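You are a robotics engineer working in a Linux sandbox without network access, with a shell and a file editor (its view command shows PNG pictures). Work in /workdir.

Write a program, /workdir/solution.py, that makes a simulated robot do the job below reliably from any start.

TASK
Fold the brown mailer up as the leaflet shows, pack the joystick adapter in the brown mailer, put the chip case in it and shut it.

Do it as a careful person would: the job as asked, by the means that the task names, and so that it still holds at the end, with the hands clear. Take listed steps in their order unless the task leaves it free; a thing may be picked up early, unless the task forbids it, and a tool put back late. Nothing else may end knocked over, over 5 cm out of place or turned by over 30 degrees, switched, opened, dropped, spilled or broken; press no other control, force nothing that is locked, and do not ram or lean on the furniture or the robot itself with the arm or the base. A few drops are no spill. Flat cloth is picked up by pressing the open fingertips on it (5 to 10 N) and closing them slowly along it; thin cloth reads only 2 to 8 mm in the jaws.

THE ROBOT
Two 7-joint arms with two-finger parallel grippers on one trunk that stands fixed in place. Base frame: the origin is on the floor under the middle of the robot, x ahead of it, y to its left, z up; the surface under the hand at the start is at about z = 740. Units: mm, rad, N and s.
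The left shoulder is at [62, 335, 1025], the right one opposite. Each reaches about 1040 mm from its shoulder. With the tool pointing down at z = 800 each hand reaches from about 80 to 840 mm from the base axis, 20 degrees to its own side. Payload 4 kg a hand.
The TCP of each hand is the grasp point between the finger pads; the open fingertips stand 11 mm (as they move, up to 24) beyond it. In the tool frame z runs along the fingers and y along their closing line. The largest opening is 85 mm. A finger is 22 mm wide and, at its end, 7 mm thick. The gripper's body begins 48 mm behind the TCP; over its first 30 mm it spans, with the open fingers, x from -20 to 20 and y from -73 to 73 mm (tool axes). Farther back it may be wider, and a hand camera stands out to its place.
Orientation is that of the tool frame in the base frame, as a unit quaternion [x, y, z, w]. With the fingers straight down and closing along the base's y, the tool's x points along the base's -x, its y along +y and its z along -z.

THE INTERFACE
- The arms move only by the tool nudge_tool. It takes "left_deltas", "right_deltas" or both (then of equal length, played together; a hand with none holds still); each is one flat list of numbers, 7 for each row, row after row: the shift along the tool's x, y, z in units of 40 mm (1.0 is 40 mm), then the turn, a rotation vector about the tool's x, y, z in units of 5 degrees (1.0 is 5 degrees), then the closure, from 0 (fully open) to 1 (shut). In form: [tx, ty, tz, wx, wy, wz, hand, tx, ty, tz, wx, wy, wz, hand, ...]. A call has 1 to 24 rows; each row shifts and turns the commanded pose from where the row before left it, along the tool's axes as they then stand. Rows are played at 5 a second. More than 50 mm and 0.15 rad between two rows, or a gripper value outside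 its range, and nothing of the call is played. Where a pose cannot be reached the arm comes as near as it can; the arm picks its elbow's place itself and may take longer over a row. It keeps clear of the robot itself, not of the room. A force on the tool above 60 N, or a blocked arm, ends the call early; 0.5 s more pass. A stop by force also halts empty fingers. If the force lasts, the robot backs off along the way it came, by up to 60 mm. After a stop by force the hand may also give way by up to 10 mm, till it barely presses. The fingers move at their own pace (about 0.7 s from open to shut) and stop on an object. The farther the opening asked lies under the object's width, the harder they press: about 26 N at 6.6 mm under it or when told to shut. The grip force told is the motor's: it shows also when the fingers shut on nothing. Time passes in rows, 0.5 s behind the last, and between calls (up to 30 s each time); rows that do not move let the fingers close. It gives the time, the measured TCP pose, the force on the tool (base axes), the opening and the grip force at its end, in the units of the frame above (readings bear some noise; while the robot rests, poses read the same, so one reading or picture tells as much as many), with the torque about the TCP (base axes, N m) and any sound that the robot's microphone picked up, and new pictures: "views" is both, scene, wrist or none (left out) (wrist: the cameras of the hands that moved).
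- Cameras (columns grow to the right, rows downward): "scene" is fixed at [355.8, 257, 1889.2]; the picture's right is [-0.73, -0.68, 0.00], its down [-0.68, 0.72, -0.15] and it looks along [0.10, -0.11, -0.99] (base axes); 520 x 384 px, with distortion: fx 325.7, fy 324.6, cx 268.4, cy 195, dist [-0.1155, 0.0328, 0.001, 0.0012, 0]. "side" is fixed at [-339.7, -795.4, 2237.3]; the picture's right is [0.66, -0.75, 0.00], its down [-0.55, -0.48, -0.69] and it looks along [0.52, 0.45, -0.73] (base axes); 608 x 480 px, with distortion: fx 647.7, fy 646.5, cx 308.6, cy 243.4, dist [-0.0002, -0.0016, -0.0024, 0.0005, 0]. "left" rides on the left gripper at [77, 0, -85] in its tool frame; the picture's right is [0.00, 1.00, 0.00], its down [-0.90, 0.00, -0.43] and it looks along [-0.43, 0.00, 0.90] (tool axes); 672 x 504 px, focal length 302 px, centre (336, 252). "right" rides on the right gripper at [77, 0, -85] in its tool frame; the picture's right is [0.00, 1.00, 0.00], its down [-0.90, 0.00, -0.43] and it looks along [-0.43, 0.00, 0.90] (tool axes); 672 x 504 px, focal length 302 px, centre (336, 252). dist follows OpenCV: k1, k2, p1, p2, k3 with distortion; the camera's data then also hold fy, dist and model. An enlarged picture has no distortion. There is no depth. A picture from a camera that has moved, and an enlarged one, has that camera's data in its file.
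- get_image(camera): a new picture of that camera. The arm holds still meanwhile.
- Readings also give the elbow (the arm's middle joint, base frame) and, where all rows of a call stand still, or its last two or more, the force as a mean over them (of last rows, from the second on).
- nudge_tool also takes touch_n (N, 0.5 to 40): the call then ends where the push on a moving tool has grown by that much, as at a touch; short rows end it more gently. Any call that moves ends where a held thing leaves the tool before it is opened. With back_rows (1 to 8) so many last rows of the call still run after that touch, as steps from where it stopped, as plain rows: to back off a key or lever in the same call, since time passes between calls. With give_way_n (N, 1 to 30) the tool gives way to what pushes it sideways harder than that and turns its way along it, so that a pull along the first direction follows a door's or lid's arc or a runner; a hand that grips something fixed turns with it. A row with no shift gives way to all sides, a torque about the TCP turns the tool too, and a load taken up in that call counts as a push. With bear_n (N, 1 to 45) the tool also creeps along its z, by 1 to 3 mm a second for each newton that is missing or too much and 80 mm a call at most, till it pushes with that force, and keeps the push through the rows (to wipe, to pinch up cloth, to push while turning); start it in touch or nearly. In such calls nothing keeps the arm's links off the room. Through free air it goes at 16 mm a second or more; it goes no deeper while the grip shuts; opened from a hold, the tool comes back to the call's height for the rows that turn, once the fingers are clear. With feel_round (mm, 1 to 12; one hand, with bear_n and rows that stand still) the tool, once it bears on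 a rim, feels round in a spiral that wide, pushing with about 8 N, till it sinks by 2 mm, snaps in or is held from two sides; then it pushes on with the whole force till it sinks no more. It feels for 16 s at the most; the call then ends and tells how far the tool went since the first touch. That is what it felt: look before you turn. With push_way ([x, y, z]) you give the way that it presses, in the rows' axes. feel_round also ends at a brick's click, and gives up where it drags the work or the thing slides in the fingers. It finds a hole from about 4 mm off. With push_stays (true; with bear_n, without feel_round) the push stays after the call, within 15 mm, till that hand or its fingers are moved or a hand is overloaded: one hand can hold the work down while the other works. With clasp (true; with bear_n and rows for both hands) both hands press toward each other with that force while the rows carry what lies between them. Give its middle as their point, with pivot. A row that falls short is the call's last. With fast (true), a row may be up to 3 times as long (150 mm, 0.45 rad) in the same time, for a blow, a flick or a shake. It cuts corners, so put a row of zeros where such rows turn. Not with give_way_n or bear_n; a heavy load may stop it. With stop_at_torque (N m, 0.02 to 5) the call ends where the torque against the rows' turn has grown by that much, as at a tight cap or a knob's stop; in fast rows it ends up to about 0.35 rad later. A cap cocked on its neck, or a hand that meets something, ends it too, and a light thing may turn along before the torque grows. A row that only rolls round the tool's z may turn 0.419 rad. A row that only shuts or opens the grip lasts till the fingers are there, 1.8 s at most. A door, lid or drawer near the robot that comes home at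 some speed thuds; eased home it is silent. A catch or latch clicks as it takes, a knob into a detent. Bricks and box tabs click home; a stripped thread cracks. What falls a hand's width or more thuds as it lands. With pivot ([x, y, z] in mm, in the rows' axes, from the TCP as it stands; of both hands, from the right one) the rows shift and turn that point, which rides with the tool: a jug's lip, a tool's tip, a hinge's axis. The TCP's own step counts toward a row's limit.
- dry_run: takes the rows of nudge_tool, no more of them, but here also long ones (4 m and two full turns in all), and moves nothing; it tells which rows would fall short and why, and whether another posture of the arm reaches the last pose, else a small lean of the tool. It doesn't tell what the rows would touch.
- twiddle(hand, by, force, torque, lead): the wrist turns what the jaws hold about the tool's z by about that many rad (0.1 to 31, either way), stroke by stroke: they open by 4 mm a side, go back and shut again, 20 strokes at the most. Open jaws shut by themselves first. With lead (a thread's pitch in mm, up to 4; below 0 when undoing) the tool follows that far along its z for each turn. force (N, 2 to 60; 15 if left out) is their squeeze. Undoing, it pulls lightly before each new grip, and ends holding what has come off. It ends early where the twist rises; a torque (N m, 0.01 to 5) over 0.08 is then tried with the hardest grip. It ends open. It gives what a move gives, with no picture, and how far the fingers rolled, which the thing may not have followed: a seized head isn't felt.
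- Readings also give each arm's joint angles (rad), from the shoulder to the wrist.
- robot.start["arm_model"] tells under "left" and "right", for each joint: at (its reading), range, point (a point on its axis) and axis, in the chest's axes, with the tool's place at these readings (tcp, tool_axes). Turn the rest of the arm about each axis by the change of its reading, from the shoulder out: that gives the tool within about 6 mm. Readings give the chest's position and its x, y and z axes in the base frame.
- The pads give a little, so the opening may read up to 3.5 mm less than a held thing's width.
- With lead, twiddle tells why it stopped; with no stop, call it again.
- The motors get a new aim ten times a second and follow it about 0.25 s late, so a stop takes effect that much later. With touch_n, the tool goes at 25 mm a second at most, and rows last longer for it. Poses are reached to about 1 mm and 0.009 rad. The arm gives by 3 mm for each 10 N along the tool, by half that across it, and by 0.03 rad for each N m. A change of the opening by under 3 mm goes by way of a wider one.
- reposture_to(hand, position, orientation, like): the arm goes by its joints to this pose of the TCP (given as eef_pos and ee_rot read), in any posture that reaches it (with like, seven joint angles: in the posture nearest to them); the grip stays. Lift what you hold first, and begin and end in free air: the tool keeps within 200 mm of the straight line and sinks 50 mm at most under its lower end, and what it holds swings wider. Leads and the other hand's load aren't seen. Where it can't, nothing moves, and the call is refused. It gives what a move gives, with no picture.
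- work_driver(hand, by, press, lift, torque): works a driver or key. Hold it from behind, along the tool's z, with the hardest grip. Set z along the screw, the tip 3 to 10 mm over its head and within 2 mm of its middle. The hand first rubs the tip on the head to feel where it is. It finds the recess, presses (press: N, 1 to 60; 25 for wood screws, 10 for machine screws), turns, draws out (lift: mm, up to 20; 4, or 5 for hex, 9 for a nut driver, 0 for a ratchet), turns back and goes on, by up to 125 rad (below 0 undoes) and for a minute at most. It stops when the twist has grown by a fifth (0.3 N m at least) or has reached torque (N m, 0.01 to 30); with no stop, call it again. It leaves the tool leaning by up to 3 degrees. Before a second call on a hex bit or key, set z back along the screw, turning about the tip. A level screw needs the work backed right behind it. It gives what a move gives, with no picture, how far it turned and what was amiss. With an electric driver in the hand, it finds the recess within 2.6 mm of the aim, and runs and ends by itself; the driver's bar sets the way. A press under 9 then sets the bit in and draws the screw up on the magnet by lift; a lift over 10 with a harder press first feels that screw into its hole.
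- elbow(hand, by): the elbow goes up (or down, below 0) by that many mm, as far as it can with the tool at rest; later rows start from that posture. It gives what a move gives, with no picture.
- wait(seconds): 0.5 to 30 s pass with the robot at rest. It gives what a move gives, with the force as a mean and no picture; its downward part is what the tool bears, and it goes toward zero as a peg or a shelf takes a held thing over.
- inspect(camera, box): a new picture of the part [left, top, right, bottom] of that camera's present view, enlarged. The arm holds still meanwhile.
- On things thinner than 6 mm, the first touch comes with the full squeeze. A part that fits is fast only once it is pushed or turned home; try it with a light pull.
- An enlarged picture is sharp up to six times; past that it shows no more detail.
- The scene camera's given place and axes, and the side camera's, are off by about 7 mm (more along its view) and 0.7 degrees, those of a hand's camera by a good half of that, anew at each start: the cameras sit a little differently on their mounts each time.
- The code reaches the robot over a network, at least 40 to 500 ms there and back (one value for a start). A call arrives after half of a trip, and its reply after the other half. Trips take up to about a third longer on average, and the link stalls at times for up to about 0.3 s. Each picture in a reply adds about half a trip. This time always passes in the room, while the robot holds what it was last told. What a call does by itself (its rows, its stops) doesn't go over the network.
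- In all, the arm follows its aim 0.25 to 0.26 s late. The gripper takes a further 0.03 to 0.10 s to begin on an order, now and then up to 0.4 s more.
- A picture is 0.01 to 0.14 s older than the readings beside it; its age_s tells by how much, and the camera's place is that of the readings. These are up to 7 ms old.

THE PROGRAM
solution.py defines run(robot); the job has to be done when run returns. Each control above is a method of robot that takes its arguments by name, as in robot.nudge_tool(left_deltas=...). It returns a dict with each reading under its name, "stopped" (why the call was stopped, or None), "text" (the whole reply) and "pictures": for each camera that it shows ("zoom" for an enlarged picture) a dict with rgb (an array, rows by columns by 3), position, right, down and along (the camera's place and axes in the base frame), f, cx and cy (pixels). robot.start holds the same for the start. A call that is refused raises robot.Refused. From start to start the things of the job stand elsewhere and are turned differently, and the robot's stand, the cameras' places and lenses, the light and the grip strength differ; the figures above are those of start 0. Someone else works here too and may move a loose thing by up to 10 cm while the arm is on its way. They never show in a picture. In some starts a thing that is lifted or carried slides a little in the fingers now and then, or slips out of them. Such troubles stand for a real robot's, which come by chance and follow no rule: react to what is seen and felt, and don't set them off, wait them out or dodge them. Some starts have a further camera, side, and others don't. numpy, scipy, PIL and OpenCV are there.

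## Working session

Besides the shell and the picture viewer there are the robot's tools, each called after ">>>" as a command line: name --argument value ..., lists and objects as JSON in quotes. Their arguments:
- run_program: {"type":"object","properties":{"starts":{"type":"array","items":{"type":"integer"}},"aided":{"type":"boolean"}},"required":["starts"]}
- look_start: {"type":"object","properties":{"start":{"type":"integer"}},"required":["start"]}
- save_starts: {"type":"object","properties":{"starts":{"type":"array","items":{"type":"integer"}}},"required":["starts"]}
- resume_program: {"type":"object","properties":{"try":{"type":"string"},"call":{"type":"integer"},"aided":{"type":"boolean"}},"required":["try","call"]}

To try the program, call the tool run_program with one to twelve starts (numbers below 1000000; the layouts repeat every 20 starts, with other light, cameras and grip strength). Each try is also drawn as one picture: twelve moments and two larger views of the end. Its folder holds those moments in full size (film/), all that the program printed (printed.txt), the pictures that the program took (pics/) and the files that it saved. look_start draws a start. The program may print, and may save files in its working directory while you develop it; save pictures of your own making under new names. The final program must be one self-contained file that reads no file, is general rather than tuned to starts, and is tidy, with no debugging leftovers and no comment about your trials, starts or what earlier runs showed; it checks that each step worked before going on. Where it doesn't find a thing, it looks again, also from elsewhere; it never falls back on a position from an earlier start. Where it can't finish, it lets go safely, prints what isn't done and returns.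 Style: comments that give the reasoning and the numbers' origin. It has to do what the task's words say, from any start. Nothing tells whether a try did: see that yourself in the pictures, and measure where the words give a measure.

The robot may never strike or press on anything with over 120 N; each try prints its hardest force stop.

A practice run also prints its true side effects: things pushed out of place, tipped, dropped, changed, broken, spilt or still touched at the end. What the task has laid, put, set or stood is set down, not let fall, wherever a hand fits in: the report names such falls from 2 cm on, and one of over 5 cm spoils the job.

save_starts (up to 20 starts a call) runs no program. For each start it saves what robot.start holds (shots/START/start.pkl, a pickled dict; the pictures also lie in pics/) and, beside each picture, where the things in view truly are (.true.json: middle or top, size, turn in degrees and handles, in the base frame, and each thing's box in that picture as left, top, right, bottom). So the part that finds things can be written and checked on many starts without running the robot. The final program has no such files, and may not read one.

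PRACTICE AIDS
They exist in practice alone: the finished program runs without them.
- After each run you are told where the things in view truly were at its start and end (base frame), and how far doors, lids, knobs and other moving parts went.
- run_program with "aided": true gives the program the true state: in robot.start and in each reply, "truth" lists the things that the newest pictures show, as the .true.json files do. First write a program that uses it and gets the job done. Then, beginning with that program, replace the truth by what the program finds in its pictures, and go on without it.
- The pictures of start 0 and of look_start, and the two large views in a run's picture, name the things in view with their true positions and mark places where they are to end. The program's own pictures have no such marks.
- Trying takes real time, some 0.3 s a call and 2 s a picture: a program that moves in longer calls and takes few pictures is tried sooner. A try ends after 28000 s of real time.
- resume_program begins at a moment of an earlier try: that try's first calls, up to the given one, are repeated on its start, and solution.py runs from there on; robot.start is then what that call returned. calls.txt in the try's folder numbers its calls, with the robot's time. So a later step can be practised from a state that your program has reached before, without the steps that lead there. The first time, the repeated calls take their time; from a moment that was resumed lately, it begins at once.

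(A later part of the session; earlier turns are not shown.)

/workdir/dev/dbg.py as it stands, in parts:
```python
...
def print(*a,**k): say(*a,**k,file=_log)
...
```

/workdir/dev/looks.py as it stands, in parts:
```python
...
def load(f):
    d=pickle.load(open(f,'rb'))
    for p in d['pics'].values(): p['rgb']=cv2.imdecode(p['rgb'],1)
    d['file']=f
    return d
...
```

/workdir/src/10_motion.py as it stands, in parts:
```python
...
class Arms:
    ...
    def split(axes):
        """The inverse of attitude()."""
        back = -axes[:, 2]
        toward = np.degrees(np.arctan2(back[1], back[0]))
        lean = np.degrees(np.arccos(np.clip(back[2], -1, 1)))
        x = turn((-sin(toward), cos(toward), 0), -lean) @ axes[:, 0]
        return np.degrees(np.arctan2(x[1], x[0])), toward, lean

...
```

View /workdir/tmp/m.png

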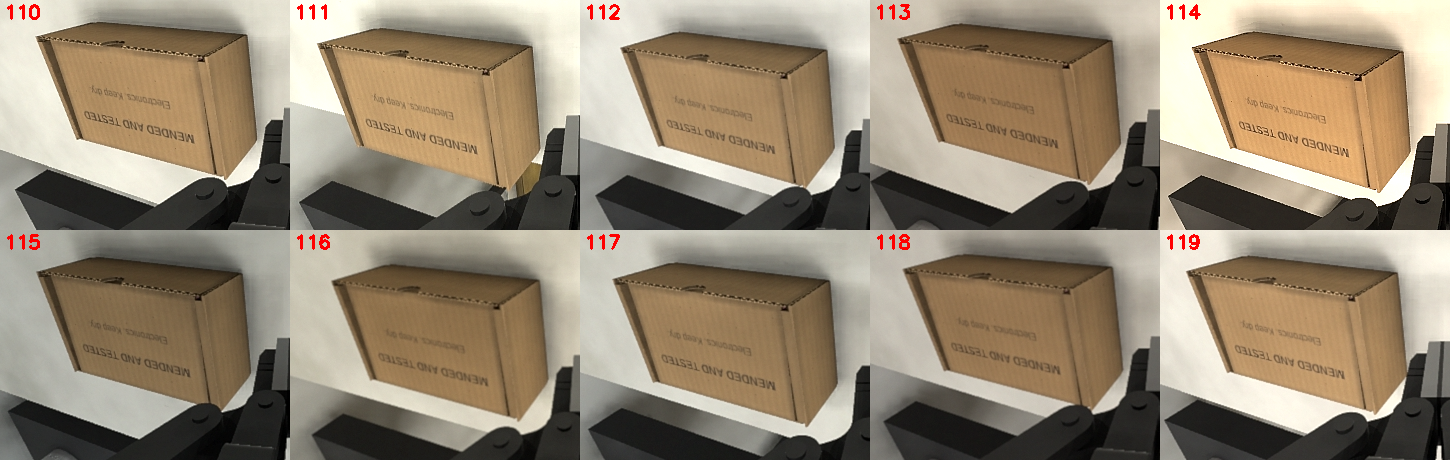

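```bash
cd /workdir; python3 - <<'E'
import glob,cv2,numpy as np,os
for d in sorted(glob.glob('runs/06[45]_start*')):
    L=[l.split() for l in open(d+'/calls.txt')]
    print(d[-3:],'waits at',[int(float(l[1])) for l in L if l[3]=='wait'],'pics',sum(l[3]=='get_image' for l in L),end=' | ')
F=sorted(glob.glob('runs/065_start116/pics/*_right.png'))[-21:]
T=[]
for f in F:
    im=cv2.resize(cv2.imread(f),(200,150)); cv2.putText(im,os.path.basename(f)[:3],(2,14),0,0.5,(0,0,255),1); T.append(im)
cv2.imwrite('tmp/m.png',np.vstack([np.hstack(T[i:i+7]) for i in range(0,21,7)]))
E
```

```text
100 waits at [161, 227, 745] pics 56 | 101 waits at [119, 177, 612] pics 52 | 102 waits at [181, 240, 714] pics 60 | 103 waits at [125, 182, 615] pics 52 | 104 waits at [126, 182, 613] pics 52 | 105 waits at [116, 173, 656] pics 55 | 106 waits at [186, 251, 773] pics 56 | 107 waits at [142, 198, 669] pics 59 | 108 waits at [149, 208, 655] pics 56 | 109 waits at [137, 192, 664] pics 52 | 110 waits at [132, 194, 635] pics 56 | 111 waits at [124, 183, 627] pics 52 | 112 waits at [156, 222, 807] pics 57 | 113 waits at [186, 253, 738] pics 60 | 114 waits at [150, 214, 707] pics 52 | 115 waits at [119, 177, 618] pics 52 | 116 waits at [161, 223, 855] pics 68 | 117 waits at [154, 213, 669] pics 55 | 118 waits at [161, 220, 694] pics 57 | 119 waits at [149, 209, 657] pics 56 | 
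```

View /workdir/tmp/m.png

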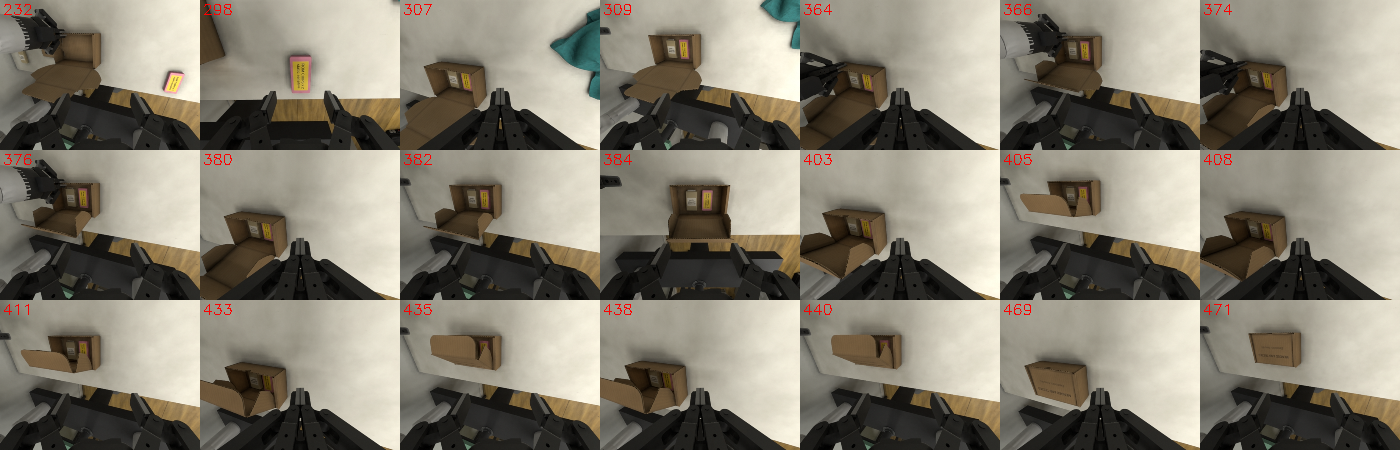

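```bash
cd /workdir; python3 - <<'E'
import glob,json
out=[]
for d in sorted(glob.glob('runs/06[45]_start*')):
    J=[json.load(open(f)) for f in sorted(glob.glob(d+'/pics/*_right.json'))]
    P=[j.get('position') or j['camera']['position'] for j in J]
    k=max(i for i,p in enumerate(P) if p[2]>1090 and abs(p[1])<70)   # the overhead look before the first try
    out.append(f"{d[-3:]}:{(len(P)-1-k+2)//4}")
print(' '.join(out))
E
sed -n '378,421p' runs/065_start116/calls.txt | awk '{printf "%s:%s:%s ",$1,$2,substr($4,1,3)}' | cut -c1-700; echo; sed -n '340,377p' runs/065_start116/calls.txt | awk '{printf "%s:%s:%s ",$1,$2,substr($4,1,3)}'
```

```text
100:1 101:1 102:1 103:1 104:1 105:2 106:1 107:1 108:1 109:1 110:1 111:1 112:2 113:1 114:1 115:1 116:3 117:1 118:1 119:1
378:790.5:nud 379:791.8:nud 380:794.6:rep 381:796.0:nud 382:799.2:nud 383:799.5:get 384:801.3:nud 385:801.6:get 386:804.2:nud 387:805.8:nud 388:806.1:get 389:808.7:nud 390:809.0:get 391:811.6:nud 392:813.3:nud 393:815.0:nud 394:816.8:nud 395:819.5:rep 396:821.5:nud 397:822.7:nud 398:827.0:nud 399:829.4:rep 400:838.0:nud 401:840.4:nud 402:843.6:nud 403:844.8:nud 404:846.0:nud 405:847.2:nud 406:848.9:nud 407:855.7:wai 408:858.9:nud 409:860.3:nud 410:861.7:nud 411:863.0:nud 412:864.2:nud 413:865.4:nud 414:866.6:nud 415:869.5:rep 416:870.5:nud 417:873.7:nud 418:874.0:get 419:876.0:nud 420:876.3:get 421:878.9:nud 

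340:699.6:nud 341:701.2:nud 342:704.4:rep 343:706.5:nud 344:711.4:nud 345:720.3:nud 346:723.5:nud 347:725.0:nud 348:726.4:nud 349:727.8:nud 350:729.1:nud 351:730.5:nud 352:733.3:rep 353:734.6:nud 354:738.6:nud 355:738.9:get 356:741.5:nud 357:741.8:get 358:744.4:nud 359:747.5:nud 360:747.8:get 361:750.4:nud 362:750.6:get 363:753.3:nud 364:755.0:nud 365:756.5:nud 366:758.3:nud 367:761.1:rep 368:763.0:nud 369:764.2:nud 370:769.4:nud 371:771.8:rep 372:780.3:nud 373:782.1:nud 374:785.1:nud 375:786.5:nud 376:787.9:nud 377:789.3:nud 
```

```bash
cd /workdir && md5sum solution.py tmp/final_v1.py && wc -l solution.py && python3 -c "import ast;ast.parse(open('solution.py').read());print('parses')" && grep -nE "open\(|pickle|truth|np\.load|imread|imwrite|\.save\(" solution.py | head; ls -d */ | head -30
```

```text
00c6dfc129bc9555a5e7da853bd05e46  solution.py
00c6dfc129bc9555a5e7da853bd05e46  tmp/final_v1.py
1706 solution.py
parses
__pycache__/
dev/
pics/
runs/
shots/
src/
start0/
tmp/
```

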